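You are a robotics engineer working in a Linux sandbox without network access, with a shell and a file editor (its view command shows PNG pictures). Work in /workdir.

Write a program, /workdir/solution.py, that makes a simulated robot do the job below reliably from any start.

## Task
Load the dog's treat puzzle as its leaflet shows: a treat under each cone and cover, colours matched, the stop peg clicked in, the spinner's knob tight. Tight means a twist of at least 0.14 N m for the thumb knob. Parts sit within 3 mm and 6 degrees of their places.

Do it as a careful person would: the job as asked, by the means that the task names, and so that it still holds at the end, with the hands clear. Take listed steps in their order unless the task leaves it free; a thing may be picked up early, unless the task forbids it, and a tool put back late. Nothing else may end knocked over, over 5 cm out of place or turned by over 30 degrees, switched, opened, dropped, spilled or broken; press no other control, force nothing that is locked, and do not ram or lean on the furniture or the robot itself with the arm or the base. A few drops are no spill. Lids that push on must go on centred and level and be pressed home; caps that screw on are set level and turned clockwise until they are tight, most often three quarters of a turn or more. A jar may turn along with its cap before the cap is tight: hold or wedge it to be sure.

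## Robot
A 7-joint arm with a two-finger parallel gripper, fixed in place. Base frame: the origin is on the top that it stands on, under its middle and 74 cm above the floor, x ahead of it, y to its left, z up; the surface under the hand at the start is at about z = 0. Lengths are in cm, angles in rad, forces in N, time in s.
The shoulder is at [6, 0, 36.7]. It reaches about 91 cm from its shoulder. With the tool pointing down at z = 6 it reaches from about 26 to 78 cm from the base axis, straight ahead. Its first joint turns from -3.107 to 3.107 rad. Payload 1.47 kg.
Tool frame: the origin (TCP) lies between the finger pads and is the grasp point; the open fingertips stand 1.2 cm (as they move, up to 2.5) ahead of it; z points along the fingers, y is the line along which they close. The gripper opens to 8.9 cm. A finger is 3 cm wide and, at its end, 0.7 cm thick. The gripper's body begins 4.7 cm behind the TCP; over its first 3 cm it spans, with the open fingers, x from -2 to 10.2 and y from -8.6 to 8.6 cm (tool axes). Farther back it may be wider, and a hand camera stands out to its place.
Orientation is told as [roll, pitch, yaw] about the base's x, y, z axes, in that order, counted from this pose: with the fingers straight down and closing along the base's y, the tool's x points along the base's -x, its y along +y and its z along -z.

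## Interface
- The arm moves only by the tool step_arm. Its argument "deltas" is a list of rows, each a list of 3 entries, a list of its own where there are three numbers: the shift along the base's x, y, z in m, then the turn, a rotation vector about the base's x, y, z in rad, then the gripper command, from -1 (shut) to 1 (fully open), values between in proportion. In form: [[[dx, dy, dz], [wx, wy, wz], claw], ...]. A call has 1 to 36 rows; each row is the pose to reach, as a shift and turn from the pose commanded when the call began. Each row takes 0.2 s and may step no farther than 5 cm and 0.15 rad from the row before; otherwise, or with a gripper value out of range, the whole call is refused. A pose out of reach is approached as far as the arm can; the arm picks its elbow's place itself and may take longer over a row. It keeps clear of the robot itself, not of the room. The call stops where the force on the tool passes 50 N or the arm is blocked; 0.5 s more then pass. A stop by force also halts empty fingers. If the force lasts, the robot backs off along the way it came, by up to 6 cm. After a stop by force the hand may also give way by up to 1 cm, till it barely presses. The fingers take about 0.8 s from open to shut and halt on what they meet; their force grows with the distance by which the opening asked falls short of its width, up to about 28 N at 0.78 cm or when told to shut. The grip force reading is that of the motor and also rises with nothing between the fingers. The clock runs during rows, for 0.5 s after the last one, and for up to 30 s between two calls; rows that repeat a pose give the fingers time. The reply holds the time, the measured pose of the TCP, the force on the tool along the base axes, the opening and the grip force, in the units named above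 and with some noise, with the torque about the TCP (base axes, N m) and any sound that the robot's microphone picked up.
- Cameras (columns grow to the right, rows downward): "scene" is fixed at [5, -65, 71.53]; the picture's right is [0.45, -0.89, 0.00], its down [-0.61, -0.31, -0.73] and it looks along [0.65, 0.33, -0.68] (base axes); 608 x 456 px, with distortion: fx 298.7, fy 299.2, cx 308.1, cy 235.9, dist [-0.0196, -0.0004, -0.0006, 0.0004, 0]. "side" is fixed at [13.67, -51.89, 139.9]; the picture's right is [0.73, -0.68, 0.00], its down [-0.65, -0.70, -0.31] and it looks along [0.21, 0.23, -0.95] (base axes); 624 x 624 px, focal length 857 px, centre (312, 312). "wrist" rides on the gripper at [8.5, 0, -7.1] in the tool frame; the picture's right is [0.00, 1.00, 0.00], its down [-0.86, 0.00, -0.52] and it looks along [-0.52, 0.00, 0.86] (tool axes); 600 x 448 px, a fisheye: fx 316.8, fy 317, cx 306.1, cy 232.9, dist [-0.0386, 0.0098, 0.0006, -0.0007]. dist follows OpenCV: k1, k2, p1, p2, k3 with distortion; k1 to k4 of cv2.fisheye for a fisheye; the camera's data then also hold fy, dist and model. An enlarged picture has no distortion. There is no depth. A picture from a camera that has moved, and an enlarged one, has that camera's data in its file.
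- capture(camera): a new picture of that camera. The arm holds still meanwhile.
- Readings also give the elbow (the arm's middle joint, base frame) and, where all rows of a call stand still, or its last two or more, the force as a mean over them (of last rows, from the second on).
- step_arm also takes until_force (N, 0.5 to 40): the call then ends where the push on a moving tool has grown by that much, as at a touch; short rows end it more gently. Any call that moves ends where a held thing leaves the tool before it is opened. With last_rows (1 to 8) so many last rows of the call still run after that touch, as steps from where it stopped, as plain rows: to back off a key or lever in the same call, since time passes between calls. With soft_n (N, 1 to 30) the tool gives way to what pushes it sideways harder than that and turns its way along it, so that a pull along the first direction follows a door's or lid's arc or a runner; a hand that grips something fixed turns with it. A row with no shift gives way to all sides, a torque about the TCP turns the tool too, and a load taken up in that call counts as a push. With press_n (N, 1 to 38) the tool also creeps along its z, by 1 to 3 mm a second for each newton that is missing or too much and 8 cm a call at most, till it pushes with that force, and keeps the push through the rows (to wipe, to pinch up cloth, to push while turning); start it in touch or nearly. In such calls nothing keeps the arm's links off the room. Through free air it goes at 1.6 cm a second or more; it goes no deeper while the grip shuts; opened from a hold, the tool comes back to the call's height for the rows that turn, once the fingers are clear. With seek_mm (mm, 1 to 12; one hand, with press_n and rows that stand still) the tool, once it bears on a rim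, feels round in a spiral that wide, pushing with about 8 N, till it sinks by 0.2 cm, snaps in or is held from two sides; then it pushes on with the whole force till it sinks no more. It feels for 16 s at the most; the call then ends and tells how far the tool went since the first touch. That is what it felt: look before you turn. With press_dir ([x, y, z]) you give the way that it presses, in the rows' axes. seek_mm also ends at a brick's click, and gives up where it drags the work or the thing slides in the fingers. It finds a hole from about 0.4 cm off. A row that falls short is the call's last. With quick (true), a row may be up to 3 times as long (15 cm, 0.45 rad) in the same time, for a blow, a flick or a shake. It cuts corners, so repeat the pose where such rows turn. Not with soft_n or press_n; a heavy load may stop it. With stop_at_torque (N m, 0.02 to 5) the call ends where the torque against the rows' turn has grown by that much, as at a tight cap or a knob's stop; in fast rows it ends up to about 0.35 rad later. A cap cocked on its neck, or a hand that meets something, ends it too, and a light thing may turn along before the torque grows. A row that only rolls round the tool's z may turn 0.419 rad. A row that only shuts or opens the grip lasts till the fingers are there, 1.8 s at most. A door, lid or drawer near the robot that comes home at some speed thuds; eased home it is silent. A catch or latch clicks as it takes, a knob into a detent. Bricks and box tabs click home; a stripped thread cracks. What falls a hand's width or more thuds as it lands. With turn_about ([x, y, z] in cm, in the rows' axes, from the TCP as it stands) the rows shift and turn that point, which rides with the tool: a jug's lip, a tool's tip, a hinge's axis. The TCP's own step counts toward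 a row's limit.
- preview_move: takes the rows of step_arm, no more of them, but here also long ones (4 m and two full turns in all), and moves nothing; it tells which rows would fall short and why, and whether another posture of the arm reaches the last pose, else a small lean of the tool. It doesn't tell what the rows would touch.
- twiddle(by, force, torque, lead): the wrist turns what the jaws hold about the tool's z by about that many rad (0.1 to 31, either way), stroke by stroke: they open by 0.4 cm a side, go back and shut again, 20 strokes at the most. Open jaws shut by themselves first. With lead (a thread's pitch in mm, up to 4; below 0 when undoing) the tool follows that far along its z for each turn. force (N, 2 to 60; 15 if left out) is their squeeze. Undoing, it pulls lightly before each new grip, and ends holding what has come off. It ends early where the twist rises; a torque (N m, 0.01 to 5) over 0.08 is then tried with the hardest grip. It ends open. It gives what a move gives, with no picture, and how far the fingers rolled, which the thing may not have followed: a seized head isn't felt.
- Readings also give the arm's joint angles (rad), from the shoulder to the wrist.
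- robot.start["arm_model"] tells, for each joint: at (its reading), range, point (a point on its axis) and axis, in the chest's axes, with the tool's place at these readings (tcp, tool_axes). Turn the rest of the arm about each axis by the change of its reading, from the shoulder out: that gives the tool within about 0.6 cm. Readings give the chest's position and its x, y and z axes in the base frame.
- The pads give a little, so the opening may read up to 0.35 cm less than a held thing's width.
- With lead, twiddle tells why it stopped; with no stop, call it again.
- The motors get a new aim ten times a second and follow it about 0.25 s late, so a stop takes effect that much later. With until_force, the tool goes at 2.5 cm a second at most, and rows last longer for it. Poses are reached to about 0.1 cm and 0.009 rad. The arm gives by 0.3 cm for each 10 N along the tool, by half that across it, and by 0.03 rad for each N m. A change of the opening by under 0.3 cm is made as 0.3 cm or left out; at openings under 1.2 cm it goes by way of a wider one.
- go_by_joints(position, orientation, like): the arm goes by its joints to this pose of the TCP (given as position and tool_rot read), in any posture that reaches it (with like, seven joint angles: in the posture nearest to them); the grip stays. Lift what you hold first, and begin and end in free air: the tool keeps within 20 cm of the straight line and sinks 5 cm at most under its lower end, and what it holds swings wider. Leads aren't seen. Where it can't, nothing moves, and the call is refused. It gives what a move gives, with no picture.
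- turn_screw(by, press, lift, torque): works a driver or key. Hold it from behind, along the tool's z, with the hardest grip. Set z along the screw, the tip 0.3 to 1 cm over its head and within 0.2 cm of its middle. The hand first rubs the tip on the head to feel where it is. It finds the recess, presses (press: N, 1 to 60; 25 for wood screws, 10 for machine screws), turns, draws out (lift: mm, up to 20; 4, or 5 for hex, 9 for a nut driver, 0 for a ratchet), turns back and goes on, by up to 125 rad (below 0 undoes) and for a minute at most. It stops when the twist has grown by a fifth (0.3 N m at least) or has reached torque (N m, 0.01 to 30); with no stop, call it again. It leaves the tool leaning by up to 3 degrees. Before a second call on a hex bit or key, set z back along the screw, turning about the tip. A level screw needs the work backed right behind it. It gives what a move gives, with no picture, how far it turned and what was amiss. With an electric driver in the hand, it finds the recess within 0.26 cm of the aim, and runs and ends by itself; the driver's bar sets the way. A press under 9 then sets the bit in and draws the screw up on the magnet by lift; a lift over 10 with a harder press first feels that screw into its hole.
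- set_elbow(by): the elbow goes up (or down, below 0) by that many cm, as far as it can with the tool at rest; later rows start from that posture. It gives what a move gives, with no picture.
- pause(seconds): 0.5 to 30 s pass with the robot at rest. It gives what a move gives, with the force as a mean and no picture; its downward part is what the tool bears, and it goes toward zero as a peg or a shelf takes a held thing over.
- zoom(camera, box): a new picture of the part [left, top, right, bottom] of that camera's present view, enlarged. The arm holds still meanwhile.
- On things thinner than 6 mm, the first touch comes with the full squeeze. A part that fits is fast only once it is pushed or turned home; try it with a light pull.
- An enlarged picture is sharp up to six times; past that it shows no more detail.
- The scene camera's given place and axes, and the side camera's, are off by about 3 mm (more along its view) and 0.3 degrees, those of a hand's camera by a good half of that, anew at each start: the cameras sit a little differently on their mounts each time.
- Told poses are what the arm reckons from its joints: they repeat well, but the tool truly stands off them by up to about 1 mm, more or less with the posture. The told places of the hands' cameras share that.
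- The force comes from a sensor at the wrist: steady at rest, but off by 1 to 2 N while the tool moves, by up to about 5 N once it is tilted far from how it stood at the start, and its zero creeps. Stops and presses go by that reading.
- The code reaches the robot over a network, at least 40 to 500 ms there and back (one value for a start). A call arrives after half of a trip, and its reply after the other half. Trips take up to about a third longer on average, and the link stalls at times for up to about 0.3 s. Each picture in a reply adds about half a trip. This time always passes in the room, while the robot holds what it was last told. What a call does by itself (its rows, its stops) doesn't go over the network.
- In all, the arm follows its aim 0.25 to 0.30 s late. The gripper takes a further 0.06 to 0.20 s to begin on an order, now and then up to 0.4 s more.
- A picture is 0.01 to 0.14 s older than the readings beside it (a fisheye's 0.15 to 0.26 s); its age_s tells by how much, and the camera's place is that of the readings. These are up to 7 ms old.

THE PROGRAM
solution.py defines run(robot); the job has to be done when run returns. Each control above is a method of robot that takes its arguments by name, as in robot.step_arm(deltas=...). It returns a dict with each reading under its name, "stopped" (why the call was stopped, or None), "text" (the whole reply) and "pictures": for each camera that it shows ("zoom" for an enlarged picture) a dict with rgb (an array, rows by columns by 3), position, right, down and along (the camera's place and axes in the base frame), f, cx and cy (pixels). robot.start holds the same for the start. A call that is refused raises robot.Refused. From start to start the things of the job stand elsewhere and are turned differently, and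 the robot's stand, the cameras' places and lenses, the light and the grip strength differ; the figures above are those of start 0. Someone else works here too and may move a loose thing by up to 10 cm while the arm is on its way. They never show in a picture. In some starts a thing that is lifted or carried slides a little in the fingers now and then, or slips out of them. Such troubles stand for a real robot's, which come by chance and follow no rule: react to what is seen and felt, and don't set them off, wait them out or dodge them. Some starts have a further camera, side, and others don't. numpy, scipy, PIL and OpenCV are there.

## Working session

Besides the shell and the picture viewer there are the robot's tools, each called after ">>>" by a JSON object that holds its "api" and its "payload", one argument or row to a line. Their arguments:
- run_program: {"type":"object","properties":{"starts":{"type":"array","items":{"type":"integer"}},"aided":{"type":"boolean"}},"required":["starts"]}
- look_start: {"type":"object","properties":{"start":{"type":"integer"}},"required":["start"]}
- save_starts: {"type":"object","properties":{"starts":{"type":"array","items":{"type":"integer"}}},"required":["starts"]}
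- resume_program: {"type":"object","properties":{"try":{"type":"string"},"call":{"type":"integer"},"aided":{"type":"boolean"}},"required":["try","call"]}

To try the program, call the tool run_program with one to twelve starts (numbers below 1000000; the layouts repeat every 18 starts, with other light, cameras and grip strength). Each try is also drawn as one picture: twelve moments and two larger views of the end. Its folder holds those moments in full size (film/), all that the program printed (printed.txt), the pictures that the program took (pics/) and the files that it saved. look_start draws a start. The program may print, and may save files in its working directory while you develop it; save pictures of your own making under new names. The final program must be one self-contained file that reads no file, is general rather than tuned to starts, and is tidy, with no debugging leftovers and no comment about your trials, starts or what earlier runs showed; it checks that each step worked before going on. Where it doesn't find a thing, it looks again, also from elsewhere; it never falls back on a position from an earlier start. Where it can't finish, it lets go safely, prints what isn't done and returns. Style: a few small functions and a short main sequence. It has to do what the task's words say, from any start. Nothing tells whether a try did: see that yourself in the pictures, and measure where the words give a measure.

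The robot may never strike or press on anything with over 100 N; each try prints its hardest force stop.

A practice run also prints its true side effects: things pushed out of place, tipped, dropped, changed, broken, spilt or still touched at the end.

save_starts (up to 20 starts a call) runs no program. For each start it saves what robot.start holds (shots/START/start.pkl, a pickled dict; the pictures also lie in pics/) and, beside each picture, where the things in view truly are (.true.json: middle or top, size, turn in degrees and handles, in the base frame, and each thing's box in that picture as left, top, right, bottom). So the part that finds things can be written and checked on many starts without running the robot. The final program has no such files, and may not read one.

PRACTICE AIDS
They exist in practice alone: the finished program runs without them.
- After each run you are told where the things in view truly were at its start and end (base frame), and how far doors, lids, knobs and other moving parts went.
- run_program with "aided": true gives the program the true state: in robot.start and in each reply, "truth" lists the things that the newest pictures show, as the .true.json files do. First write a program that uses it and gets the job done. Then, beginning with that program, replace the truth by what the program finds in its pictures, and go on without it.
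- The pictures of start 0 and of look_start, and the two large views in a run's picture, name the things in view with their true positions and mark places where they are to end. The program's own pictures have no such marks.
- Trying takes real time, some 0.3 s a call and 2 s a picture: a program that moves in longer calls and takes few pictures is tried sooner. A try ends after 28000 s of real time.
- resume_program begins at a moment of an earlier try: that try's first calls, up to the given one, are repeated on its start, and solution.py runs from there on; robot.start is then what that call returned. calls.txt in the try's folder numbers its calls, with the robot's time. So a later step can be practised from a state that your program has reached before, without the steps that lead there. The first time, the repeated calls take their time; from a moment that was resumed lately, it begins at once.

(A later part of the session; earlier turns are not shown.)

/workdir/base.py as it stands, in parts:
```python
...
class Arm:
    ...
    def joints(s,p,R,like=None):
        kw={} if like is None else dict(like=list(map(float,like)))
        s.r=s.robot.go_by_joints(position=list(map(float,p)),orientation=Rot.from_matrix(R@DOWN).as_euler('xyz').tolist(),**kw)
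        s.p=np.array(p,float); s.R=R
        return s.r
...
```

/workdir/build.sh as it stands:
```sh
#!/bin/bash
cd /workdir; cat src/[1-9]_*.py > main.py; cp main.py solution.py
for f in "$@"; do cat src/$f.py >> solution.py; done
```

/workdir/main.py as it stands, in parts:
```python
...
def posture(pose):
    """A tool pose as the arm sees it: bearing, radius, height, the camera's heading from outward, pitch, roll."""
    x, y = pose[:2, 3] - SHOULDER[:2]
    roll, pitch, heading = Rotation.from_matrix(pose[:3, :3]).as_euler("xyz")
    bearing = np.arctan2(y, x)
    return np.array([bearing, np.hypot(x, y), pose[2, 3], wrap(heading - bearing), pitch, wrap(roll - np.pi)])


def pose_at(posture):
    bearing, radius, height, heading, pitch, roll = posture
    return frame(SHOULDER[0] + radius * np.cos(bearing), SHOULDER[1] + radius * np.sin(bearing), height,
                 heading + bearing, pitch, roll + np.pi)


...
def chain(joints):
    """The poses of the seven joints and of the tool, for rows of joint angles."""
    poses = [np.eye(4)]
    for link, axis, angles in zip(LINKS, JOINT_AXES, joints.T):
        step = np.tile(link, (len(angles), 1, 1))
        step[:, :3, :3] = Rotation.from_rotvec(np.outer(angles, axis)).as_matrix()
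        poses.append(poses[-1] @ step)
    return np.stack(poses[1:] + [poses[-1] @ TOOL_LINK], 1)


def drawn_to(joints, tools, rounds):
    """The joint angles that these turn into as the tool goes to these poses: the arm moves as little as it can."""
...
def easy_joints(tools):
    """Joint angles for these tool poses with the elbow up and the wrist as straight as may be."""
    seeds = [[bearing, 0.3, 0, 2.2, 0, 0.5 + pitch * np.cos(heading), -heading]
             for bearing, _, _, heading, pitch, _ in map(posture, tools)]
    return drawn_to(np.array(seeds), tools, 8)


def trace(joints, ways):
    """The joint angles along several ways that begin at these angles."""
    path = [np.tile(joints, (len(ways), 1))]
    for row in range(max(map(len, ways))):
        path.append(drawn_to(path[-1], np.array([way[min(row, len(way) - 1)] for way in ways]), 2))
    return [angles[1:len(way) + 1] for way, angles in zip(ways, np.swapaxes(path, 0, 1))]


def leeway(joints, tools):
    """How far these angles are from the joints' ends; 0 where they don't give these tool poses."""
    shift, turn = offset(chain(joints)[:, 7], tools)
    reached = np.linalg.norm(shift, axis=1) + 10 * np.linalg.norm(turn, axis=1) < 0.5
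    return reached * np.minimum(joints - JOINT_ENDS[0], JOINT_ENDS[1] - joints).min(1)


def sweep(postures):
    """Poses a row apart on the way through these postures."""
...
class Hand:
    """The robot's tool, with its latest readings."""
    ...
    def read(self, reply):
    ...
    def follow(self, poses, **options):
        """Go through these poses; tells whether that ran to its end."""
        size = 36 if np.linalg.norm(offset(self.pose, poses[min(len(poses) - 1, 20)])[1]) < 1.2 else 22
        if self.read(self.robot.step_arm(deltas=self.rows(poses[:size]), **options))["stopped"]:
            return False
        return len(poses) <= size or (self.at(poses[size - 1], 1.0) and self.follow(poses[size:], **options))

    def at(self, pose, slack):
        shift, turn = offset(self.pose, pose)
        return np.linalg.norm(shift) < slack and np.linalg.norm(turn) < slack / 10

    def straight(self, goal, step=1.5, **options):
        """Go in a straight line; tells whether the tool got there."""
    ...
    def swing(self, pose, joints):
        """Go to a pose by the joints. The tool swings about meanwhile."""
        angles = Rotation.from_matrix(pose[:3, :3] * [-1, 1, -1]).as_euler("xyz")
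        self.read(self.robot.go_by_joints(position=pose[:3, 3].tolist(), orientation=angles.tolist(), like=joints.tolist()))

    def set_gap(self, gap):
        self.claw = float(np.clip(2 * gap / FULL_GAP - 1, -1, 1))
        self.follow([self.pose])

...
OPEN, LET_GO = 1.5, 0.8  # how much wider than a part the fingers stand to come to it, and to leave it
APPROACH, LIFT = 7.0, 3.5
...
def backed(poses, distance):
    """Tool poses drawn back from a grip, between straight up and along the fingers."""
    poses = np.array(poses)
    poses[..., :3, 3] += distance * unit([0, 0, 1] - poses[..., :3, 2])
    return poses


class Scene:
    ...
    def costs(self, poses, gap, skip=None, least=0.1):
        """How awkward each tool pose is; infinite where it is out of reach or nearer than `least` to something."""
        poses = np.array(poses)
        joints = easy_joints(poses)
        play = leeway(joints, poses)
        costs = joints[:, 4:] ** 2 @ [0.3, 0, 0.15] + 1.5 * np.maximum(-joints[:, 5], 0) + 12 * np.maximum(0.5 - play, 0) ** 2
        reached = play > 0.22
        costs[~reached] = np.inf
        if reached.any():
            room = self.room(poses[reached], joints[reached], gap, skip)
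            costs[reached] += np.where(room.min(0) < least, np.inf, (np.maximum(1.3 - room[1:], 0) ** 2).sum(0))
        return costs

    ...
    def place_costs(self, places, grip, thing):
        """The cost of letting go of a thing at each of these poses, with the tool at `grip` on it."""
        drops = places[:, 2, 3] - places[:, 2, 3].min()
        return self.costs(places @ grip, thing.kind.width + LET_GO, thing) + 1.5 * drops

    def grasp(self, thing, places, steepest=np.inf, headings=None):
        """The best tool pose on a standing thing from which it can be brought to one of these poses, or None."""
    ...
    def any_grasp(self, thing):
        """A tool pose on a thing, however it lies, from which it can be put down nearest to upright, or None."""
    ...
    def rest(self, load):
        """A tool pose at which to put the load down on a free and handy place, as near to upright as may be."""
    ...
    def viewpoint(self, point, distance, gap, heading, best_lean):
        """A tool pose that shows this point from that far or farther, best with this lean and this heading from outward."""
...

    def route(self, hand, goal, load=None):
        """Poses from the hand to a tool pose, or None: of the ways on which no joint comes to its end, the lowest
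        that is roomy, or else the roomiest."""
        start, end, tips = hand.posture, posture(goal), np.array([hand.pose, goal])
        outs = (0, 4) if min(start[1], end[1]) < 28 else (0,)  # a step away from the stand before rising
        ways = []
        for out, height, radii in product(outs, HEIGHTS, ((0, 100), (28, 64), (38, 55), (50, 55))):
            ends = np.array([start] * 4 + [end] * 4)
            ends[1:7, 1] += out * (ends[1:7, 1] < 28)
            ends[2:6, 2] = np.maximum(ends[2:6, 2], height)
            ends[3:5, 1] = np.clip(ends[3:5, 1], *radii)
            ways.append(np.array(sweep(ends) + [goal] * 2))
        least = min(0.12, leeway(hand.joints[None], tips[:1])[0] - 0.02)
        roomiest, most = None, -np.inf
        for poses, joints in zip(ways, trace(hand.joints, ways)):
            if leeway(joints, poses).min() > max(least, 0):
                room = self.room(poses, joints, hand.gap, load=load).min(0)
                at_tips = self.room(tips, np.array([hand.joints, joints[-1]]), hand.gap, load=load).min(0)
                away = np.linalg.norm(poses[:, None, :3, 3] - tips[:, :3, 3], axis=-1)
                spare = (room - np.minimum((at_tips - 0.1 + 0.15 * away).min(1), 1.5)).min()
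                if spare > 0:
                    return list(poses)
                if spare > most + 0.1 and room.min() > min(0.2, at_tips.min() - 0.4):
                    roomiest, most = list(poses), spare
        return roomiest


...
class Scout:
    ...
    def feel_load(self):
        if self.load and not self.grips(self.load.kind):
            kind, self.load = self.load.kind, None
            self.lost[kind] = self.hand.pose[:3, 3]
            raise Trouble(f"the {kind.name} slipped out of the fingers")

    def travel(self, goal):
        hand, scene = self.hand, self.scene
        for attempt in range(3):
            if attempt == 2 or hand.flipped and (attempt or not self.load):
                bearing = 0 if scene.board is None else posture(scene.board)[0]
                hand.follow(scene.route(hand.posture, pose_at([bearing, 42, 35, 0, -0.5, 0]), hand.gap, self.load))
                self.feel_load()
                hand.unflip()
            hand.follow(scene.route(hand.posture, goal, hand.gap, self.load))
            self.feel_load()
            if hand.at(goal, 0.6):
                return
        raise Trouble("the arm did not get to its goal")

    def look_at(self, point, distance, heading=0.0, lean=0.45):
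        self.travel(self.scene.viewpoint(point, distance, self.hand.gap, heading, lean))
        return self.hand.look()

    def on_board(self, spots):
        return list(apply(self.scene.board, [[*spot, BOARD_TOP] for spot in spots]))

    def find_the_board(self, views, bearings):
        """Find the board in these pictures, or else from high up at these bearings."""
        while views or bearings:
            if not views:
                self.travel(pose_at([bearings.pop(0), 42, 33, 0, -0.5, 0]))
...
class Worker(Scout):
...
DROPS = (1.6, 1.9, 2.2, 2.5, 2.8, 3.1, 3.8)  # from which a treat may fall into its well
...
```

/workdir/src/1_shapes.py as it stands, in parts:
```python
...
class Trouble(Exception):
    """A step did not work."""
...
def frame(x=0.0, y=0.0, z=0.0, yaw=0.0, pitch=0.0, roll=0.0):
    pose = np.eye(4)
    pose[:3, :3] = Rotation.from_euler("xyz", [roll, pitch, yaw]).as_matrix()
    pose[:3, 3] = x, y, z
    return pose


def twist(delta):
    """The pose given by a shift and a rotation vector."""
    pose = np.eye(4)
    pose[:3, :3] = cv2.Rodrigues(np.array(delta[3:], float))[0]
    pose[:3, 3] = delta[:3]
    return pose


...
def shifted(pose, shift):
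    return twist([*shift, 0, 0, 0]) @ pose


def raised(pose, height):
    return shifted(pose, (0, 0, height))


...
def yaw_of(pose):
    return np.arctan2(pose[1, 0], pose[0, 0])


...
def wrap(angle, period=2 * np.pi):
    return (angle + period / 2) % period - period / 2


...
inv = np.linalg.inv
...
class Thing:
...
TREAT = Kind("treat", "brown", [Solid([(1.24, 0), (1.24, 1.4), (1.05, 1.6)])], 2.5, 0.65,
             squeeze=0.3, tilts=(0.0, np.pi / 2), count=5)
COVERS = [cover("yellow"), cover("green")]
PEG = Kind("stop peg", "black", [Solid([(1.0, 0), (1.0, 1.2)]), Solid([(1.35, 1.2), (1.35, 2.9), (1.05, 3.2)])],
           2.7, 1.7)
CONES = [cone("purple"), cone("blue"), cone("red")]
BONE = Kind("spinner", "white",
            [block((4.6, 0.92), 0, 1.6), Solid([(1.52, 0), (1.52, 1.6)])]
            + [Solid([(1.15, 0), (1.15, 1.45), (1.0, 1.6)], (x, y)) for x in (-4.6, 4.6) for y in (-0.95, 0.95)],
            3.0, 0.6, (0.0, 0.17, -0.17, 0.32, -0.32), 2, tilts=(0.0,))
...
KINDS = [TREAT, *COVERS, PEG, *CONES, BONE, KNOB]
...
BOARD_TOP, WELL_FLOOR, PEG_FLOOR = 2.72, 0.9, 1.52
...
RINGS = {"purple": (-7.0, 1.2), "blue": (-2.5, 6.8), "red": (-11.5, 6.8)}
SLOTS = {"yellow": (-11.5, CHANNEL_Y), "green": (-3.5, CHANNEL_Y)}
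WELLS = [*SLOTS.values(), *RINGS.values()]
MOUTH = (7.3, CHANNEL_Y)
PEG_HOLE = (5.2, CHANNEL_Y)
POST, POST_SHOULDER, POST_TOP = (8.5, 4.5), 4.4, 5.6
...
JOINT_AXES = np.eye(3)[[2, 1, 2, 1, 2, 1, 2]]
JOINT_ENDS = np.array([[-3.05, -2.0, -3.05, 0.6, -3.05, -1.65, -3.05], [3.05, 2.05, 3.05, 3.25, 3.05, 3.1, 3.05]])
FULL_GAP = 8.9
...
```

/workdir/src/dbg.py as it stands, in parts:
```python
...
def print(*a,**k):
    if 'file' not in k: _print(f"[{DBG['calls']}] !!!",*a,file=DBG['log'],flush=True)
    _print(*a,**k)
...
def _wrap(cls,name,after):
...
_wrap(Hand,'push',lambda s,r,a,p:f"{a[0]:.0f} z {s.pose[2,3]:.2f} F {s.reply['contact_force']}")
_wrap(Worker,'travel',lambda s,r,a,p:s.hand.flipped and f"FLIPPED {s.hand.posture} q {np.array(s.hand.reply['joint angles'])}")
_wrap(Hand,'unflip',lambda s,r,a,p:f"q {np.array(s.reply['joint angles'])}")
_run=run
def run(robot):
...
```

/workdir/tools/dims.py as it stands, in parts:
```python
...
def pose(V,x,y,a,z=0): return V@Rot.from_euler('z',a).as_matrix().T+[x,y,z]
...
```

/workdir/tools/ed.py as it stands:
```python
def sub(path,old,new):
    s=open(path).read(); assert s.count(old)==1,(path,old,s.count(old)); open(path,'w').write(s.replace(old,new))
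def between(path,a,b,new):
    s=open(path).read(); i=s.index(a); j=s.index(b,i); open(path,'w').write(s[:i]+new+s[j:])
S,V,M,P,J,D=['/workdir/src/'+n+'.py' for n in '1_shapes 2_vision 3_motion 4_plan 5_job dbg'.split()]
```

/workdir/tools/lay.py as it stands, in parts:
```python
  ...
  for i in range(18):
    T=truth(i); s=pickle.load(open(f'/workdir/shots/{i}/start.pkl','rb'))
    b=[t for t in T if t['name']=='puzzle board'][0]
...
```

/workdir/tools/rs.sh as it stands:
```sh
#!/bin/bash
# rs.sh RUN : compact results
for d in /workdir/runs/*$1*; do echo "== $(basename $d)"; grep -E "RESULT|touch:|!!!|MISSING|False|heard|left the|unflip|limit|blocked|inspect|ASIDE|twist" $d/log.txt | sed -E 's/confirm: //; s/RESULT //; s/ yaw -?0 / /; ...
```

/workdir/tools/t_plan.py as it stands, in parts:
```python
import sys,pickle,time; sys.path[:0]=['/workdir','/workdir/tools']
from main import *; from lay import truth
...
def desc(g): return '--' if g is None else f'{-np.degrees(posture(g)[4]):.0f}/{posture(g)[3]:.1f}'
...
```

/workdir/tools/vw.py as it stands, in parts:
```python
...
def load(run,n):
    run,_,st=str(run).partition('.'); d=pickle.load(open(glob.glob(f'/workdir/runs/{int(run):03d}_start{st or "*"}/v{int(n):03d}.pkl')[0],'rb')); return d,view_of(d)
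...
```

```bash
cd /workdir; cat > /tmp/e.py <<'E'
from ed import *
sub(S,'3.05, 3.25, 3.05','3.05, 3.27, 3.05')
sub(P,"costs = joints[:, 4:] ** 2 @ [0.3, 0, 0.15] + 1.5","costs = joints ** 2 @ [0, 0, 0.4, 0, 0.3, 0, 0.15] + 1.5")
between(J,'    def travel(','    def look_at','''    def travel(self, goal):
        hand = self.hand
        for _ in range(3):
            way = self.scene.route(hand, goal, self.load)
            if way is None:
                self.regroup(goal)
            else:
                hand.follow(way)
            self.feel_load()
            if hand.at(goal, 0.6):
                return
        raise Trouble("the arm did not get to its goal")

    def regroup(self, goal):
        """Go high up, and there into the posture from which the arm comes down to this goal with ease."""
        hand, scene = self.hand, self.scene
        above = [0 if scene.board is None else posture(scene.board)[0], 42, 35]
        ways = (scene.route(hand, pose_at([*above, *turns]), self.load) for turns in (hand.posture[3:], (0, 0, 0)))
        way = next(filter(None, ways), None)
        if way is None or not hand.follow(way):
            raise Trouble("there is no free way for the arm")
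        rise = sweep([posture(goal), np.append(above, posture(goal)[3:])]) or [goal]
        hand.swing(rise[-1], trace(easy_joints(goal[None])[0], [rise])[0][-1])

''')
sub(D,'''_wrap(Worker,'travel',lambda s,r,a,p:s.hand.flipped and f"FLIPPED {s.hand.posture} q {np.array(s.hand.reply['joint angles'])}")
_wrap(Hand,'unflip',lambda s,r,a,p:f"q {np.array(s.reply['joint angles'])}")
''','''_wrap(Worker,'regroup',lambda s,r,a,p:f"unflip for {posture(a[0])} {'LOADED' if s.load else ''} q {s.hand.joints}")
_follow=Hand.follow
def _f(self,poses,**o):
    q0=self.joints; q=trace(q0,[poses])[0]; r=_follow(self,poses,**o); m=leeway(q,np.array(poses)).min()
    if r and len(poses)>1 and 'press_n' not in o and (abs(q[-1]-self.joints).max()>.15 or m<.05): log(f'ODD joints: leeway {m:.2f} from {q0} expected {q[-1]} got {self.joints}')
    return r
Hand.follow=_f
''')
E
PYTHONPATH=tools python3 /tmp/e.py; ./build.sh; sed -i 's/unflip|limit/unflip|ODD|leant|limit/' tools/rs.sh
cat > tools/t_route.py <<'E'
import sys; sys.path[:0]=['/workdir','/workdir/tools']
from t_plan import *; import kin
class Fake:
    class Refused(Exception): pass
    def __init__(s,i):
        s.q=np.array(pickle.load(open(f'/workdir/shots/{i}/start.pkl','rb'))['joint angles']); s.gap=8.9; s.hits=[]; s.tag=''; s.rows=0; s.start=s.reply(); s.worst=np.zeros(7); s.low=99
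    def reply(s):
        T=chain(s.q[None])[0,7]
        return dict(position=T[:3,3],tool_rot=Rotation.from_matrix(T[:3,:3]*[-1,1,-1]).as_euler('xyz'),finger_gap=s.gap,stopped=None,**{'joint angles':s.q})
    def step_arm(s,deltas,**o):
        T=chain(s.q[None])[0,7]
        for d,w,c in deltas:
            G=shifted(T,np.array(d)*100); G[:3,:3]=twist([0,0,0,*w])[:3,:3]@T[:3,:3]; s.rows+=1
            s.q=drawn_to(s.q[None],G[None],3)[0]; s.worst=np.maximum(s.worst,abs(s.q)); s.low=min(s.low,chain(s.q[None])[0,3,2,3])
            if np.any(s.q<kin.RG[:,0]) or np.any(s.q>kin.RG[:,1]):
                if s.tag not in s.hits: s.hits.append(s.tag)
                s.q=np.clip(s.q,*kin.RG.T)
        s.gap=(c+1)*FULL_GAP/2
        return s.reply()
    def go_by_joints(s,position,orientation,like):
        G=frame(*position,*orientation[::-1])@np.diag([-1.,1,-1,1]); s.q=drawn_to(np.array([like]),G[None],5)[0]; s.re.append(s.tag); return s.reply()
for i in map(int,sys.argv[1:] or range(18)):
    R=Fake(i); R.re=[]; w=Worker(R); s=w.scene=scene(i); h=w.hand; w.feel_load=lambda:0; wells=list(WELLS); fails=[]; T=[]; out=[]; t0=time.time()
    def go(goal,tag):
        R.tag=tag; t=time.time()
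        try: w.travel(goal)
        except Trouble as e: fails.append(tag+':'+str(e)[:14]); R.q=easy_joints(goal[None])[0]; h.read(R.reply())
        T.append(time.time()-t); R.tag=tag+'+'
    def pick(th,g):
        k=th.kind; h.set_gap(k.width+OPEN); go(backed(g,APPROACH),k.colour+' app'); h.straight(g); h.set_gap(k.width); s.loose.remove(th); w.load=Thing(k,inv(g)@th.pose); h.straight(backed(g,LIFT))
    def drop(tool): h.straight(tool); h.set_gap(w.load.kind.width+LET_GO); w.load=None; h.straight(raised(tool,5))
    h.straight(raised(h.pose,max(0,33-h.pose[2,3])))
    for p in w.on_board([(0,3),(27,0),(-27,0)]): go(s.viewpoint(p,40,8.9,0,.45),'survey')
    for a in (-1.6,0,1.6): go(s.viewpoint(w.on_board([(0,0)])[0],24,8.9,a,0),'close')
    for th in sorted(s.loose,key=lambda t:KINDS.index(t.kind)):
        k=th.kind; steep=1; hover=2.8
        if k is TREAT: x=wells.pop(0); stops=[frame(*x,.9+z) for z in DROPS]
        elif k in COVERS: stops=[frame(*MOUTH,BOARD_TOP)]
        elif k is PEG: stops=[frame(*PEG_HOLE,1.6)]; hover=3.2
        elif k in CONES: stops=[frame(*RINGS[k.colour],2.8)]
        elif k is BONE: stops=[frame(*POST,2.8)]; hover=4.5
        else: stops=[frame(*POST,4.4)]; steep=0
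        places=(s.board@np.array(stops)[:,None]@k.turns).reshape(-1,4,4)
        g=s.grasp(th,places,steep); st=''
        if g is None:
            g=s.any_grasp(th); st='S'+desc(g)+'>'
            if g is None: fails.append(k.name+' NO GRASP'); continue
            pick(th,g); r=s.rest(w.load); go(raised(r,2.5),k.colour+' ASIDE'); th.pose=r@w.load.pose; drop(r); s.loose.append(th); g=s.grasp(th,places,steep)
            if g is None: fails.append(k.name+' NO 2nd GRASP'); continue
        if st or abs(posture(g)[4])>.01: out.append(k.colour[:3]+':'+st+desc(g))
        pick(th,g); c=s.place_costs(places,inv(w.load.pose),w.load); P=places[c.argmin()]; tool=P@inv(w.load.pose); go(raised(tool,hover),k.colour+' BRING'); drop(tool)
        if k in COVERS:
            th.pose=P; s.loose.append(th); stops=[frame(*SLOTS[k.colour],BOARD_TOP)]; slots=s.board@stops[0]@k.turns; g=s.grasp(th,slots,headings=[np.pi/2])
            if g is None: fails.append('slide')
            else:
                go(backed(g,APPROACH),'slide'); h.straight(g); slot=min(slots,key=lambda x:abs(wrap(yaw_of(x)-yaw_of(P)))); h.straight(slot@inv(P)@g); h.straight(raised(h.pose,5))
            s.loose.remove(th)
        go(s.viewpoint((s.board@stops[0])[:3,3],20,k.width+.8,None,0 if k in CONES else .5),k.colour+' look')
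        if k is not TREAT: s.fitted.append(Thing(k,stops[-1]))
    print(i,f'{time.time()-t0:.0f}s max {max(T):.1f} rows {R.rows} low {R.low:.0f}',R.worst[::2],*out,'REGROUP',R.re,'HITS',R.hits,'FAILS',fails,flush=True)
E
export OMP_NUM_THREADS=1; (python3 tools/t_route.py 0 1 2 3 4 5 6 7 8 > /tmp/a.txt 2>&1 &  python3 tools/t_route.py 9 10 11 12 13 14 15 16 17 > /tmp/b.txt 2>&1; wait); cat /tmp/a.txt /tmp/b.txt
```

```text
0 12s max 0.5 rows 1094 low 36 [2.46 1.93 2.84 2.87] bro:-8/-0.0 bro:-15/-0.1 bla:15/0.2 whi:37/-0.3 ora:S22/0.1>-0/-0.3 REGROUP ['orange app'] HITS [] FAILS []
1 10s max 0.3 rows 1065 low 36 [2.82 2.42 2.09 2.71] bro:-22/0.0 bro:-22/0.2 bro:-8/-0.1 yel:22/-0.2 blu:-8/0.1 whi:8/-0.1 ora:S15/0.1>-0/0.0 REGROUP [] HITS [] FAILS []
2 12s max 0.4 rows 1124 low 36 [2.79 3.23 2.59 2.59] bro:-30/-0.8 yel:22/-0.5 whi:22/-0.2 ora:S15/0.1>-0/-0.0 REGROUP ['yellow BRING'] HITS ['brown app+'] FAILS []
3 12s max 0.4 rows 1038 low 36 [3.   2.71 2.7  2.75] bro:-22/0.0 whi:30/-0.1 ora:S22/-0.1>-0/-0.1 REGROUP ['white app'] HITS [] FAILS ['brown app:there is no fr', 'brown app:there is no fr']
4 11s max 0.4 rows 980 low 37 [2.24 2.87 1.27 2.45] bro:-8/-0.1 yel:22/0.5 bla:8/-0.1 whi:30/-0.2 REGROUP ['brown look', 'brown look'] HITS [] FAILS []
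5 11s max 0.3 rows 1114 low 38 [2.83 3.   2.85 2.84] bro:8/-0.0 yel:-30/1.3 gre:-30/0.3 bla:-22/-0.1 pur:15/0.1 blu:37/0.1 REGROUP ['brown app', 'brown look', 'blue app'] HITS [] FAILS []
6 12s max 0.5 rows 1063 low 37 [1.49 1.24 2.51 2.64] bro:-15/-0.0 yel:15/-0.0 bla:8/-0.0 whi:22/-0.3 ora:S30/0.1>-0/-0.1 REGROUP [] HITS [] FAILS ['brown app:there is no fr']
7 12s max 0.6 rows 1100 low 35 [3.17 3.02 2.16 2.66] bro:-8/0.1 bro:-15/-0.1 yel:22/-0.3 whi:22/0.0 ora:S22/-0.0>-0/0.1 REGROUP ['brown look'] HITS ['brown app+'] FAILS []
8 12s max 0.5 rows 1085 low 38 [2.84 2.83 2.79 2.83] bro:-22/0.2 bro:-15/-0.4 yel:22/0.4 blu:-8/0.1 whi:30/-0.3 ora:S7/-0.1>-0/-0.3 REGROUP ['brown look', 'white app'] HITS [] FAILS []
9 12s max 0.9 rows 990 low 37 [1.99 2.61 2.69 2.76] bro:8/0.0 bro:22/0.1 pur:8/0.0 blu:30/0.1 whi:-22/-0.2 REGROUP ['brown look', 'black BRING'] HITS [] FAILS []
10 12s max 1.3 rows 958 low 36 [1.66 1.09 2.7  2.76] bro:30/0.1 bro:8/0.0 yel:-8/-0.2 bla:-15/0.1 blu:22/0.0 whi:-22/0.7 REGROUP ['brown app', 'purple app'] HITS [] FAILS []
11 12s max 0.4 rows 993 low 38 [2.51 2.62 2.66 2.69] bro:15/0.1 bro:15/-0.0 bla:-8/0.1 pur:8/0.1 blu:15/-0.0 whi:-22/-0.6 ora:S-7/-0.1>-0/-0.0 REGROUP [] HITS [] FAILS ['brown app:there is no fr']
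12 11s max 0.3 rows 1072 low 36 [1.77 1.2  1.63 2.6 ] bro:-22/-0.3 bro:-8/-0.1 yel:15/-0.2 gre:8/-0.2 blu:-15/0.1 whi:22/-0.1 ora:S30/0.1>-0/-0.1 REGROUP ['brown look', 'brown look'] HITS [] FAILS []
13 12s max 1.2 rows 1064 low 38 [2.44 2.28 1.05 2.62] bro:-22/-0.2 bro:-8/0.1 bro:-15/-0.6 bro:-8/-0.3 yel:22/-0.5 blu:-22/0.0 whi:8/-0.2 REGROUP ['brown app', 'white look'] HITS [] FAILS []
14 13s max 0.3 rows 1112 low 49 [2.74 2.17 1.38 2.67] bro:-8/0.4 yel:-15/1.2 gre:-30/0.2 bla:-22/-0.0 REGROUP ['blue app'] HITS [] FAILS []
15 12s max 0.3 rows 1043 low 34 [1.56 0.97 2.75 2.81] bro:-8/0.1 bro:-8/-0.1 bro:-15/0.1 yel:22/-0.3 blu:-8/-0.0 whi:37/-0.5 ora:S38/-0.0>-0/0.1 REGROUP ['brown look', 'black app'] HITS [] FAILS []
16 12s max 0.4 rows 1116 low 46 [3.08 2.86 1.41 2.41] yel:-22/0.5 gre:-22/0.2 bla:-8/-0.1 REGROUP [] HITS ['slide+'] FAILS []
17 13s max 0.5 rows 1042 low 33 [2.22 2.11 2.69 2.7 ] bro:-8/-0.1 bro:-15/0.1 yel:30/0.4 whi:37/-0.6 ora:S30/-0.0>-0/0.1 REGROUP ['slide', 'black app'] HITS [] FAILS []
```

```bash
cd /workdir; cat > /tmp/e.py <<'E'
from ed import *
sub(P,'''    def route(self, hand, goal, load=None):
        """Poses from the hand to a tool pose, or None: of the ways on which no joint comes to its end, the lowest
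        that is roomy, or else the roomiest."""''','''    def route(self, hand, goal, load=None, wound=np.inf):
        """Poses from the hand to a tool pose, or None: the lowest way that is roomy, or else the roomiest. No joint
        may come to its end on it, nor the upper arm or the forearm end up rolled by more than `wound`."""''')
sub(P,"if leeway(joints, poses).min() > max(least, 0):","if leeway(joints, poses).min() > max(least, 0) and abs(joints[-1, [2, 4]]).max() < wound:")
sub(J,'''        for _ in range(3):
            way = self.scene.route(hand, goal, self.load)
''','''        for wound in (2.7 if self.load else 2.0, 2.7, np.inf):
            way = self.scene.route(hand, goal, self.load, wound)
''')
E
PYTHONPATH=tools python3 /tmp/e.py; ./build.sh
sed -i "s|except Trouble as e: fails.append|except Trouble as e: print(tag,h.posture,h.joints,leeway(h.joints[None],h.pose[None]),s.room(h.pose[None],h.joints[None],h.gap).min(),'->',posture(goal)); fails.append|" tools/t_route.py
export OMP_NUM_THREADS=1; (python3 tools/t_route.py 0 1 2 3 4 5 6 7 8 > /tmp/a.txt 2>&1 &  python3 tools/t_route.py 9 10 11 12 13 14 15 16 17 > /tmp/b.txt 2>&1; wait); cat /tmp/a.txt /tmp/b.txt | sed -E 's/\] [a-z]{3}:.*REGROUP/] R/'
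```

```text
0 13s max 0.4 rows 1107 low 36 [2.53 2.32 1.44 2.65] R ['brown look', 'black look'] HITS [] FAILS []
1 11s max 0.4 rows 1072 low 36 [2.8  2.42 1.42 2.71] R ['black look'] HITS [] FAILS []
2 13s max 0.7 rows 1105 low 36 [2.22 1.72 1.84 2.58] R [] HITS [] FAILS []
3 12s max 0.4 rows 1096 low 34 [2.47 1.94 1.58 2.21] R ['close', 'brown look', 'brown look'] HITS [] FAILS []
4 11s max 0.4 rows 981 low 37 [1.64 1.48 1.27 2.45] R ['brown look', 'brown look'] HITS [] FAILS []
5 11s max 0.3 rows 1043 low 37 [1.93 2.44 1.25 2.61] R ['brown look', 'yellow look'] HITS [] FAILS []
6 12s max 0.4 rows 1091 low 36 [1.49 1.24 1.42 2.38] R ['brown look'] HITS [] FAILS []
7 12s max 0.5 rows 1123 low 37 [2.59 1.95 1.55 2.66] R ['brown look', 'black look'] HITS [] FAILS []
8 11s max 0.5 rows 1085 low 37 [1.39 1.35 1.27 2.53] R ['brown look'] HITS [] FAILS []
9 12s max 0.9 rows 976 low 37 [1.86 1.22 1.   2.64] R ['brown look'] HITS [] FAILS []
10 12s max 0.5 rows 968 low 36 [1.97 2.18 2.72 2.71] R ['green app'] HITS [] FAILS []
11 13s max 0.6 rows 1000 low 38 [2.54 2.3  1.33 2.47] R [] HITS [] FAILS []
12 12s max 0.3 rows 1072 low 36 [1.77 1.2  1.63 2.6 ] R ['brown look', 'brown look'] HITS [] FAILS []
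13 12s max 1.2 rows 1064 low 38 [2.44 2.28 1.05 2.62] R ['brown app', 'white look'] HITS [] FAILS []
14 13s max 0.3 rows 1112 low 49 [2.74 2.17 1.38 2.67] R ['blue app'] HITS [] FAILS []
15 12s max 0.3 rows 1032 low 34 [1.56 0.97 1.09 2.56] R ['brown look'] HITS [] FAILS []
16 12s max 0.4 rows 1135 low 38 [3.16 2.31 1.65 2.59] R ['white look'] HITS ['slide+'] FAILS []
17 12s max 0.4 rows 1017 low 33 [1.58 1.07 1.38 2.55] R ['brown look'] HITS [] FAILS []
```

```bash
cd /workdir; export OMP_NUM_THREADS=1; sed -i 's/for wound in (2.7 if self.load else 2.0, 2.7, np.inf)/for wound in (9, 9, 9)/' main.py; python3 tools/t_route.py 3 6 11 | sed -E 's/\] [a-z]{3}:.*REGROUP/] R/'; ./build.sh
```

```text
brown app [-0.43 40.82 12.1  -0.   -0.52  0.  ] [-2.75 -0.3   2.48  2.48  2.5   0.12 -2.25] [0.3] 5.176496211027203 -> [-0.72 24.45 10.14 -0.1   0.    0.  ]
brown app [-0.19 47.09 12.1   0.   -0.52  0.  ] [-0.72  0.4   0.37  2.28 -2.29  0.05  2.07] [0.76] 5.737106077570339 -> [-0.19 29.44 10.14 -0.07  0.    0.  ]
3 11s max 0.3 rows 1038 low 36 [3.   2.71 2.7  2.75] R ['white app'] HITS [] FAILS ['brown app:there is no fr', 'brown app:there is no fr']
brown app [-0.12 50.45 12.1   0.   -0.52  0.  ] [-0.64  0.56  0.74  2.37  1.06 -0.44 -1.09] [0.9] 5.748169746468696 -> [-0.31 25.84 10.14 -0.    0.    0.  ]
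6 11s max 0.5 rows 1063 low 37 [1.49 1.24 2.51 2.64] R [] HITS [] FAILS ['brown app:there is no fr']
brown app [-0.25 45.66 12.1   0.   -0.52  0.  ] [ 0.2   0.37 -0.32  2.3   2.46  0.03 -2.27] [0.59] 5.186895326401719 -> [-0.25 75.11 10.04  0.06 -0.26  0.  ]
11 11s max 0.4 rows 993 low 38 [2.51 2.62 2.66 2.69] R [] HITS [] FAILS ['brown app:there is no fr']
```

```bash
cd /workdir; cat > /tmp/e.py <<'E'
from ed import *
sub(P,'''        costs = joints ** 2 @ [0, 0, 0.4, 0, 0.3, 0, 0.15] + 1.5 * np.maximum(-joints[:, 5], 0) + 12 * np.maximum(0.5 - play, 0) ** 2
''','''        bent_back = np.maximum(0.3 - joints[:, 5], 0) * np.linalg.norm(poses[:, :2, 2], axis=1)  # there the wrist may flip
        costs = joints ** 2 @ [0, 0, 0.4, 0, 0.3, 0, 0.15] + 6 * bent_back + 12 * np.maximum(0.5 - play, 0) ** 2
''')
sub(J,'''        ways = (scene.route(hand, pose_at([*above, *turns]), self.load) for turns in (hand.posture[3:], (0, 0, 0)))
''','''        turns = product((hand.posture[3], 0, -1.5, 1.5), (hand.posture[4], 0), [0])
        ways = (scene.route(hand, pose_at([*above, *turn]), self.load) for turn in turns)
''')
E
PYTHONPATH=tools python3 /tmp/e.py; ./build.sh
cat > tools/t_routes.sh <<'E'
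cd /workdir; export OMP_NUM_THREADS=1; (python3 tools/t_route.py 0 1 2 3 4 5 6 7 8 > /tmp/a.txt 2>&1 &  python3 tools/t_route.py 9 10 11 12 13 14 15 16 17 > /tmp/b.txt 2>&1; wait); cat /tmp/a.txt /tmp/b.txt | sed -E 's/\] [a-z]{3}:.*REGROUP/] R/'
E
bash tools/t_routes.sh; sed -i 's/for wound in (2.7 if self.load else 2.0, 2.7, np.inf)/for wound in (9, 9, 9)/' main.py;  bash tools/t_routes.sh | grep -v "HITS \[\] FAILS \[\]"; ./build.sh
```

```text
0 12s max 0.4 rows 1127 low 36 [2.12 1.82 1.45 2.55] R [] HITS [] FAILS []
1 11s max 0.4 rows 1109 low 37 [2.84 2.42 1.54 2.62] R [] HITS [] FAILS []
2 12s max 0.7 rows 1173 low 34 [2.84 1.72 1.53 2.58] R [] HITS [] FAILS []
3 12s max 0.4 rows 1149 low 35 [2.47 2.64 1.65 2.49] R ['close'] HITS [] FAILS []
4 11s max 0.4 rows 1039 low 34 [2.53 1.85 1.45 2.36] R [] HITS [] FAILS []
5 11s max 0.3 rows 1043 low 33 [1.98 2.34 1.36 2.71] R [] HITS [] FAILS []
6 12s max 0.4 rows 1127 low 36 [2.07 1.8  1.47 2.38] R [] HITS [] FAILS []
7 12s max 0.5 rows 1155 low 35 [2.59 1.87 1.55 2.55] R [] HITS [] FAILS []
8 12s max 0.4 rows 1120 low 38 [2.83 2.55 1.6  2.55] R ['blue look'] HITS [] FAILS []
9 12s max 0.7 rows 1032 low 37 [1.89 1.77 1.38 2.62] R [] HITS [] FAILS []
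10 12s max 0.4 rows 1063 low 36 [2.38 2.09 1.26 2.45] R [] HITS [] FAILS []
11 12s max 0.4 rows 1058 low 38 [2.2  2.62 1.38 2.47] R [] HITS [] FAILS []
12 12s max 0.3 rows 1142 low 37 [2.34 2.52 1.27 2.59] R ['blue look'] HITS [] FAILS []
13 12s max 1.2 rows 1109 low 38 [3.07 2.57 1.43 2.62] R ['yellow look', 'purple BRING'] HITS ['slide+'] FAILS []
14 13s max 0.3 rows 1112 low 49 [2.74 2.17 1.38 2.67] R ['blue app'] HITS [] FAILS []
15 13s max 0.3 rows 1123 low 35 [2.79 2.5  1.37 2.6 ] R ['blue look'] HITS [] FAILS []
16 12s max 0.4 rows 1135 low 38 [3.16 2.31 1.65 2.59] R ['white look'] HITS ['slide+'] FAILS []
17 12s max 0.5 rows 1066 low 36 [1.81 1.2  1.38 2.56] R [] HITS [] FAILS []
2 13s max 0.5 rows 1170 low 34 [2.59 3.23 1.63 2.59] R [] HITS ['brown app+'] FAILS []
4 12s max 0.4 rows 1060 low 35 [3.36 3.17 1.49 2.62] R [] HITS ['brown app+'] FAILS []
7 13s max 0.7 rows 1171 low 35 [3.17 3.17 1.56 2.92] R [] HITS ['brown app+'] FAILS []
8 12s max 0.4 rows 1139 low 36 [2.96 3.52 1.4  2.56] R ['white BRING'] HITS ['brown app+'] FAILS []
12 12s max 0.3 rows 1133 low 34 [2.85 3.15 1.54 2.84] R [] HITS ['brown app+'] FAILS []
13 13s max 1.2 rows 1109 low 38 [3.07 2.57 1.43 2.62] R ['yellow look', 'purple BRING'] HITS ['slide+'] FAILS []
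16 12s max 0.4 rows 1116 low 46 [3.08 2.86 1.41 2.41] R [] HITS ['slide+'] FAILS []
```

```bash
cd /workdir; sed -i 's/for wound in (2.7 if self.load else 2.0, 2.7, np.inf)/for wound in (2.7 if self.load else 1.8, 2.7, np.inf)/' src/5_job.py; ./build.sh; grep -n "peg" runs/030_start17/log.txt | head -3; awk '/grip: stop peg/{f=1} f' runs/030_start17/log.txt | cut -c1-190 | grep -v "check_board: True\|FLIPPED\|unflip" | head -50; sed -n '/^class Fit/,/^def /p;/^def fit_part/,/^def /p;/^def resting_poses/,$p' src/2_vision.py
```

```text
4:    stop peg [ 65.73 -37.2 ] 0.9 err [-0.17  0.    0.  ]
78:[176] measure: stop peg  (n72 s0.99 e0.038) err [-0.06 -0.14  0.  ]
79:[179] grip: stop peg True gap 2.68 f 23.9 r70 psi 0.0 lean 8 t=343.1
[179] grip: stop peg True gap 2.68 f 23.9 r70 psi 0.0 lean 8 t=343.1
[183]   > stopped in row 1: the held thing left the tool F [0.4, -0.5, -0.5] M [0.09, 0.03, 0.02] gap 1.68
[183] lower TROUBLE the stop peg slipped out of the fingers 
[183] !!! Trying again: the stop peg slipped out of the fingers.
[185] measure: stop peg  (n44 s0.79 e0.073) err [-0.06 -0.3  -0.68] TILT 36
[190] measure: stop peg  (n61 s0.79 e0.080) err [-0.42 -0.06 -0.68] TILT 36
[193] grip: stop peg True gap 3.0 f 27.8 r54 psi -0.3 lean -0 t=369.8
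[198]   > stopped in row 14: touch F [1.2, -0.3, -0.1] M [0.03, 0.01, 0.0] gap 3.0
[198] lower: 0.44 (tool z 5.8)
[199]   > the tool went since the first touch: [0.03, 0.21, -0.6] | stopped in row 8: it sank and bears again, or is held from two sides F [0.9, -0.2, 0.6] M [0.02, 0.01, 0.0] gap 2.68
[203] measure: stop peg  (n41 s0.75 e0.079) err [ 0.06  0.1  -0.68] TILT 34
[203] confirm TROUBLE the stop peg is not in its place (n41 s0.75 e0.079)
[203] !!! Trying again: the stop peg is not in its place.
[206] measure: stop peg  (n49 s0.72 e0.100) err [-0.13  0.35 -0.68] TILT 34
[209] grip: stop peg True gap 3.08 f 27.9 r54 psi -0.8 lean -0 t=413.4
[210]   > stopped in row 3: touch F [0.3, 0.0, -0.2] M [0.02, 0.03, 0.0] gap 3.08
[221] inspect: stop peg at [ 52.06 -26.68] (n104 s0.70 e0.108)(n235 s0.82 e0.073)(n242 s0.94 e0.047) known [ 51.9  -27.07   3.62] q2.0 tilt 30 err [-0.1   0.03 -0.18] TILT 34 truth [([52.0, 
[226] measure: stop peg  (n77 s1.00 e0.021) err [-0.16  0.1  -0.18] TILT 34
[229] grip: stop peg True gap 2.84 f 27.7 r53 psi 1.4 lean 0 t=456.9
[230]   > stopped in row 2: touch F [0.7, -0.6, 0.0] M [0.0, -0.02, 0.0] gap 2.84
[241] inspect: stop peg at [ 51.81 -27.08] (n238 s0.93 e0.049)(n106 s0.65 e0.120)(n97 s0.67 e0.112) known [ 51.81 -27.02   3.79] q2.0 tilt 151 err [-0.09 -0.02 -0.01] TILT 34 truth [([51.9, 
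[241] grip TROUBLE there is no way to grip the stop peg 
[241] !!! Trying again: there is no way to grip the stop peg.
[245] measure: stop peg  (n42 s0.75 e0.083) err [ 0.13  0.02 -0.68] TILT 34
[248] measure: stop peg  (n46 s0.68 e0.102) err [-0.1   0.29 -0.68] TILT 34
[251] grip: stop peg True gap 3.08 f 28.1 r53 psi -0.8 lean -0 t=506.3
[252]   > stopped in row 2: touch F [-2.0, 1.7, 1.4] M [0.0, 0.09, -0.04] gap 3.08
[262] inspect: stop peg at [ 51.74 -26.64] (n240 s0.94 e0.046)(n98 s0.67 e0.111)(n238 s0.93 e0.045) known [ 51.62 -27.03   3.74] q2.0 tilt 153 err [-0.08 -0.03 -0.06] TILT 34 truth [([51.7, 
[262] grip TROUBLE there is no way to grip the stop peg 
[262] !!! Trying again: there is no way to grip the stop peg.
[266] measure: stop peg  (n44 s0.79 e0.077) err [ 0.12 -0.   -0.68] TILT 34
[269] measure: stop peg  (n49 s0.72 e0.096) err [-0.05  0.24 -0.68] TILT 34
[272] grip: stop peg True gap 3.08 f 28.5 r53 psi -0.8 lean -0 t=552.1
[273]   > stopped in row 2: touch F [0.6, 0.7, 0.6] M [-0.03, 0.03, -0.01] gap 3.08
[284] inspect: stop peg at [ 51.71 -26.74] (n215 s0.77 e0.084)(n94 s0.64 e0.124)(n235 s0.82 e0.069) known [ 51.55 -27.04   3.79] q2.0 tilt 153 err [-0.05 -0.04 -0.01] TILT 34 truth [([51.6, 
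[284] grip TROUBLE there is no way to grip the stop peg 
[284] !!! Trying again: there is no way to grip the stop peg.
[288] measure: stop peg  (n42 s0.75 e0.084) err [ 0.09  0.01 -0.68] TILT 34
[291] measure: stop peg  (n50 s0.74 e0.094) err [-0.06  0.28 -0.68] TILT 34
[294] grip: stop peg True gap 3.08 f 27.5 r53 psi -0.8 lean -0 t=600.1
[295]   > stopped in row 2: touch F [-1.6, 1.0, 0.9] M [-0.01, 0.06, -0.02] gap 3.08
[306] inspect: stop peg at [ 51.56 -26.68] (n212 s0.77 e0.083)(n202 s0.70 e0.096)(n237 s0.83 e0.069) known [ 51.39 -27.03   3.79] q2.0 tilt 154 err [-0.11  0.07 -0.01] TILT 34 truth [([51.5,
[306] grip TROUBLE there is no way to grip the stop peg 
[306] !!! Stopped: there is no way to grip the stop peg. Not in place: stop peg, purple cone, blue cone, red cone, spinner, thumb knob.
[307] cpu 63
class Fit:
    pose: np.ndarray
    hits: int  # the outline's points that lie on an edge
    share: float  # of those in view
    error: float

    def shows(self, kind):
        return self.hits > 12 and self.error < (0.1 if kind.colour in HUES else 0.13)


UPRIGHT = 0.12  # the most that a standing part seems to lean
ON_TABLE = (3, 3, 0, 0, 0, 1)


def bleed(value):
def fit_part(views, kind, pose, sunk=0.0, ring=()):
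    """Fit a part that may have moved or turned on its support. Its foot may be sunk that far into a hole, and a
    ring of its own colour may stand round it."""
    base = frame(*pose[:3, 3])
    bodies = Thing(kind, inv(base) @ pose).bodies() + [body - base[:3, 3] for body in ring]
    if sunk:
        bodies = [np.maximum(body, [-np.inf, -np.inf, min(sunk, kind.height - 0.2)]) for body in bodies]
    turning = kind.symmetry == 2 or tilt_of(pose) > UPRIGHT
    found = fit(views, {kind.colour: bodies}, base, (0.5, 0.5, 0, 0, 0, 0.2 * turning), (0.9, 0.5, 0.25, 0.15))
    found.pose = found.pose @ inv(base) @ pose
    return found


def has_colour(view, kind, pose):
def resting_poses(kind, point):
    """The poses in which a part can lie with its middle over this point of a flat place."""
    for tilt in kind.tilts:
        part = Thing(kind, frame(pitch=tilt))
        pose = shifted(part.pose, -np.append(part.middle()[:2], np.vstack(part.bodies())[:, 2].min() if tilt else 0))
        if tilt % np.pi:
            yaws = np.arange(8) * np.pi / 4
        else:
            yaws = np.arange(0, 3.1, np.pi / (12 if kind is BONE else 4)) if kind.symmetry == 2 else [0.0]
        yield from (frame(*point, yaw) @ pose for yaw in yaws)


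def fit_freely(views, kind, pose):
    """Fit a part that may lean on something, or lie on top of it."""
    middle = frame(z=kind.height / 2)
    spread = (1, 1, 1, 0.4, 0.4, 0.4 * (kind.symmetry == 2))
    found = fit(views, {kind.colour: Thing(kind, inv(middle)).bodies()}, pose @ middle, spread, (1.2, 0.8, 0.5, 0.25, 0.15))
    flipped = kind in (TREAT, BONE) and tilt_of(found.pose) > np.pi / 2  # these are the same either way up
    found.pose = found.pose @ frame(roll=np.pi * flipped) @ inv(middle)
    return found


def find_anyhow(views, kind, centre, floor):
    """The pose of a part near this centre, however it lies, or None. `floor` gives the height under a point."""
    fits = []
    for spot in spots_of_colour(views, kind, centre, 4):
        height = floor(kind, spot)
        sunk = BOARD_TOP - height if height else 0
        fits += [fit_part(views, kind, pose, sunk * (tilt_of(pose) < UPRIGHT)) for pose in resting_poses(kind, [*spot[:2], height])]
    fits.sort(key=lambda found: found.error)
    free = [fit_freely(views, kind, found.pose) for found in fits[:8]]
    doubts = [found.error + 0.012 * (tilt_of(found.pose) > UPRIGHT) for found in fits] + [found.error + 0.03 for found in free]
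    for found in np.array(fits + free)[np.argsort(doubts)]:
        if (found.shows(kind) and found.hits > 40 and -0.6 < np.vstack(Thing(kind, found.pose).bodies())[:, 2].min() < 6
                and sum(has_colour(view, kind, found.pose) for view in views) >= 2):
            return found.pose
    return None


def hand_bodies(tool, gap):
    return [apply(tool, box_points(box, 1.0)) for box in finger_boxes(gap) + PALM_BOXES[:1]]
```

```bash
cd /workdir; cat runs/0{25,26,27,28,29,30}*/log.txt | grep -oE "heard[^|]*" | sed -E 's/ F \[.*//' | sort | uniq -c; python3 - <<'E'
import glob,re,collections,numpy as np
D=collections.defaultdict(list)
for f in glob.glob('runs/02[6-9]*/log.txt')+glob.glob('runs/03*/log.txt'):
    L=open(f).read().split('\n')
    for l,n in zip(L,L[1:]+['']):
        m=re.search(r'measure: (.*?) (MISSING)? (\(.*\)) err \[(.*?)\](.*)',l)
        if m and not m[2] and 'TILT' not in m[5]:
            F=min([tuple(map(float,x)) for x in re.findall(r'\(n(\d+) s([\d.]+) e([\d.]+)\)',m[3])],key=lambda x:x[2])
            D[m[1].split()[-1]+(' placed' if 'confirm' in n else '')].append(F)
for k,v in sorted(D.items()):
    v=np.array(v); print(f'{k:15}',len(v),'n',np.percentile(v[:,0],[0,50]),'share',np.percentile(v[:,1],[0,5,50]).round(2),'err',np.percentile(v[:,2],[50,95,100]).round(3))
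E
sed -n '/^def fit(/,/^def fit_part/p' src/2_vision.py | head -80
```

```text
     10 heard: snap
      1 heard: snap 
cone            18 n [105. 115.] share [0.89 0.89 0.98] err [0.038 0.051 0.058]
cone placed     15 n [ 94. 130.] share [0.82 0.85 0.96] err [0.039 0.067 0.085]
cover           59 n [ 13. 133.] share [0.8  0.88 0.99] err [0.024 0.064 0.078]
cover placed    25 n [15. 21.] share [0.89 0.98 1.  ] err [0.019 0.035 0.062]
knob            8 n [62. 81.] share [0.94 0.94 1.  ] err [0.031 0.046 0.05 ]
knob placed     5 n [64. 65.] share [0.97 0.97 0.98] err [0.039 0.04  0.04 ]
peg             12 n [61.  78.5] share [0.77 0.81 0.98] err [0.039 0.061 0.064]
peg placed      8 n [51. 56.] share [0.99 0.99 1.  ] err [0.031 0.048 0.049]
spinner         8 n [129. 145.] share [0.94 0.94 0.98] err [0.033 0.043 0.048]
spinner placed  7 n [104. 131.] share [0.91 0.91 0.96] err [0.03  0.046 0.048]
treat           84 n [34. 71.] share [0.89 1.   1.  ] err [0.021 0.03  0.054]
treat placed    79 n [22. 51.] share [0.78 0.88 1.  ] err [0.028 0.05  0.083]
def fit(views, model, pose, spread, reaches):
    """The pose near this one that puts the model's outlines on the views' edges. `spread` tells how far each of
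    the three shifts and turns, in the model's frame, may be expected to go."""
    spread, delta = np.array(spread, float), np.zeros(7)
    for reach in reaches:
        matches = [Match(view, model, pose @ twist(delta[:6] * spread), reach) for view in views]
        noise = max(reach / 4, 0.4 / matches[0].scale)

        def errors(values):
            moved = pose @ twist(values[:6] * spread)
            misfit = np.concatenate([match.errors(moved, bleed(values[6])) for match in matches]) / noise
            return np.concatenate([np.sign(misfit) * np.sqrt(np.log1p(misfit ** 2)), values])

        delta = least_squares(errors, delta, method="lm", max_nfev=60).x
    pose = pose @ twist(delta[:6] * spread)
    misfit = abs(np.concatenate([match.errors(pose, bleed(delta[6])) for match in matches]))
    hits = misfit < max(0.12, 1.2 / matches[0].scale)
    in_view = max(sum(match.in_view for match in matches), 1)
    return Fit(pose, hits.sum(), hits.sum() / in_view, (np.minimum(misfit, 0.3).sum() + 0.3 * (in_view - len(hits))) / in_view)


def calibrate(views, board):
    """The hand camera's offset on its mount, from views of the board with different headings."""
    spread, values = np.array([0.2] * 3 + [0.004] * 3 + [1, 1, 0.1, 0]), np.zeros(10)

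    def unpack(values):
        scaled = values * spread
        return twist(scaled[:6]), board @ frame(scaled[6], scaled[7], 0, scaled[8])

    for reach in (0.6, 0.3, 0.15, 0.15):
        mount, pose = unpack(values)
        for view in views:
            view.pose = view.told @ mount
        matches = [Match(view, BOARD_MODEL, pose, reach) for view in views]

        def errors(values):
            mount, pose = unpack(values)
            misfit = np.concatenate([match.errors(pose, bleed(values[9]), match.view.told @ mount) for match in matches]) / (reach / 3)
            return np.concatenate([np.sign(misfit) * np.sqrt(np.log1p(misfit ** 2)), 3 * values])

        values = least_squares(errors, values, method="lm", max_nfev=100).x
    return unpack(values)


# ---------------------------------------------------------------- finding things

def best_poses(views, probes, places, yaws, count):
    """The level poses at which weighted probe points, (score of a view, points, weight), gather the most."""
    totals = np.zeros((len(yaws), len(places)))
    for view in views:
        for score, points, weight in probes:
            image = np.where(view.hidden, 0, score(view))
            for k, yaw in enumerate(yaws):
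                pixels = view.project(apply(frame(yaw=yaw), points) + places[:, None])
                totals[k] += weight * view.lookup(image, pixels, 0).mean(1)
    order = np.unravel_index(np.argsort(-totals, axis=None)[:count], totals.shape)
    return [frame(*places[place], yaws[yaw]) for yaw, place in zip(*order)]


def level_grid(xs, ys, height=0.0):
    return np.array([[x, y, height] for x in xs for y in ys])


def find_board(view):
    """The board's pose from one picture, or None."""
    def blurred(colour):
        return lambda view: cv2.GaussianBlur(np.minimum(view.score(colour), 0.3), (0, 0), 2)

    places = level_grid(np.arange(-40, 85, 1.5), np.arange(-80, 80, 1.5))
    places = places[view.lookup(view.score("wood"), view.project(places + [0, 0, BOARD_TOP]), 0) > 0.1]
    if not len(places):
        return None
    probes = [(blurred(colour), solids[0].points[::9], 1.0) for colour, solids in RING_SOLIDS.items()]
    probes += [(blurred(colour), level_grid((x - 1.5, x, x + 1.5), [-9.05], 4.1), 0.7) for colour, (x, _) in SLOTS.items()]
    probes += [(blurred("wood"), level_grid((2, 8, 14), (-9, 0, 9), BOARD_TOP), 1.0)]
    guesses = best_poses([view], probes, places, np.radians(np.arange(0, 360, 8)), 3)
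    found = max((fit([view], BOARD_MODEL, guess, ON_TABLE, (2, 1.2, 0.6, 0.3)) for guess in guesses),
                key=lambda found: found.hits)
    return found.pose if found.hits > 90 and found.share > 0.4 else None
```

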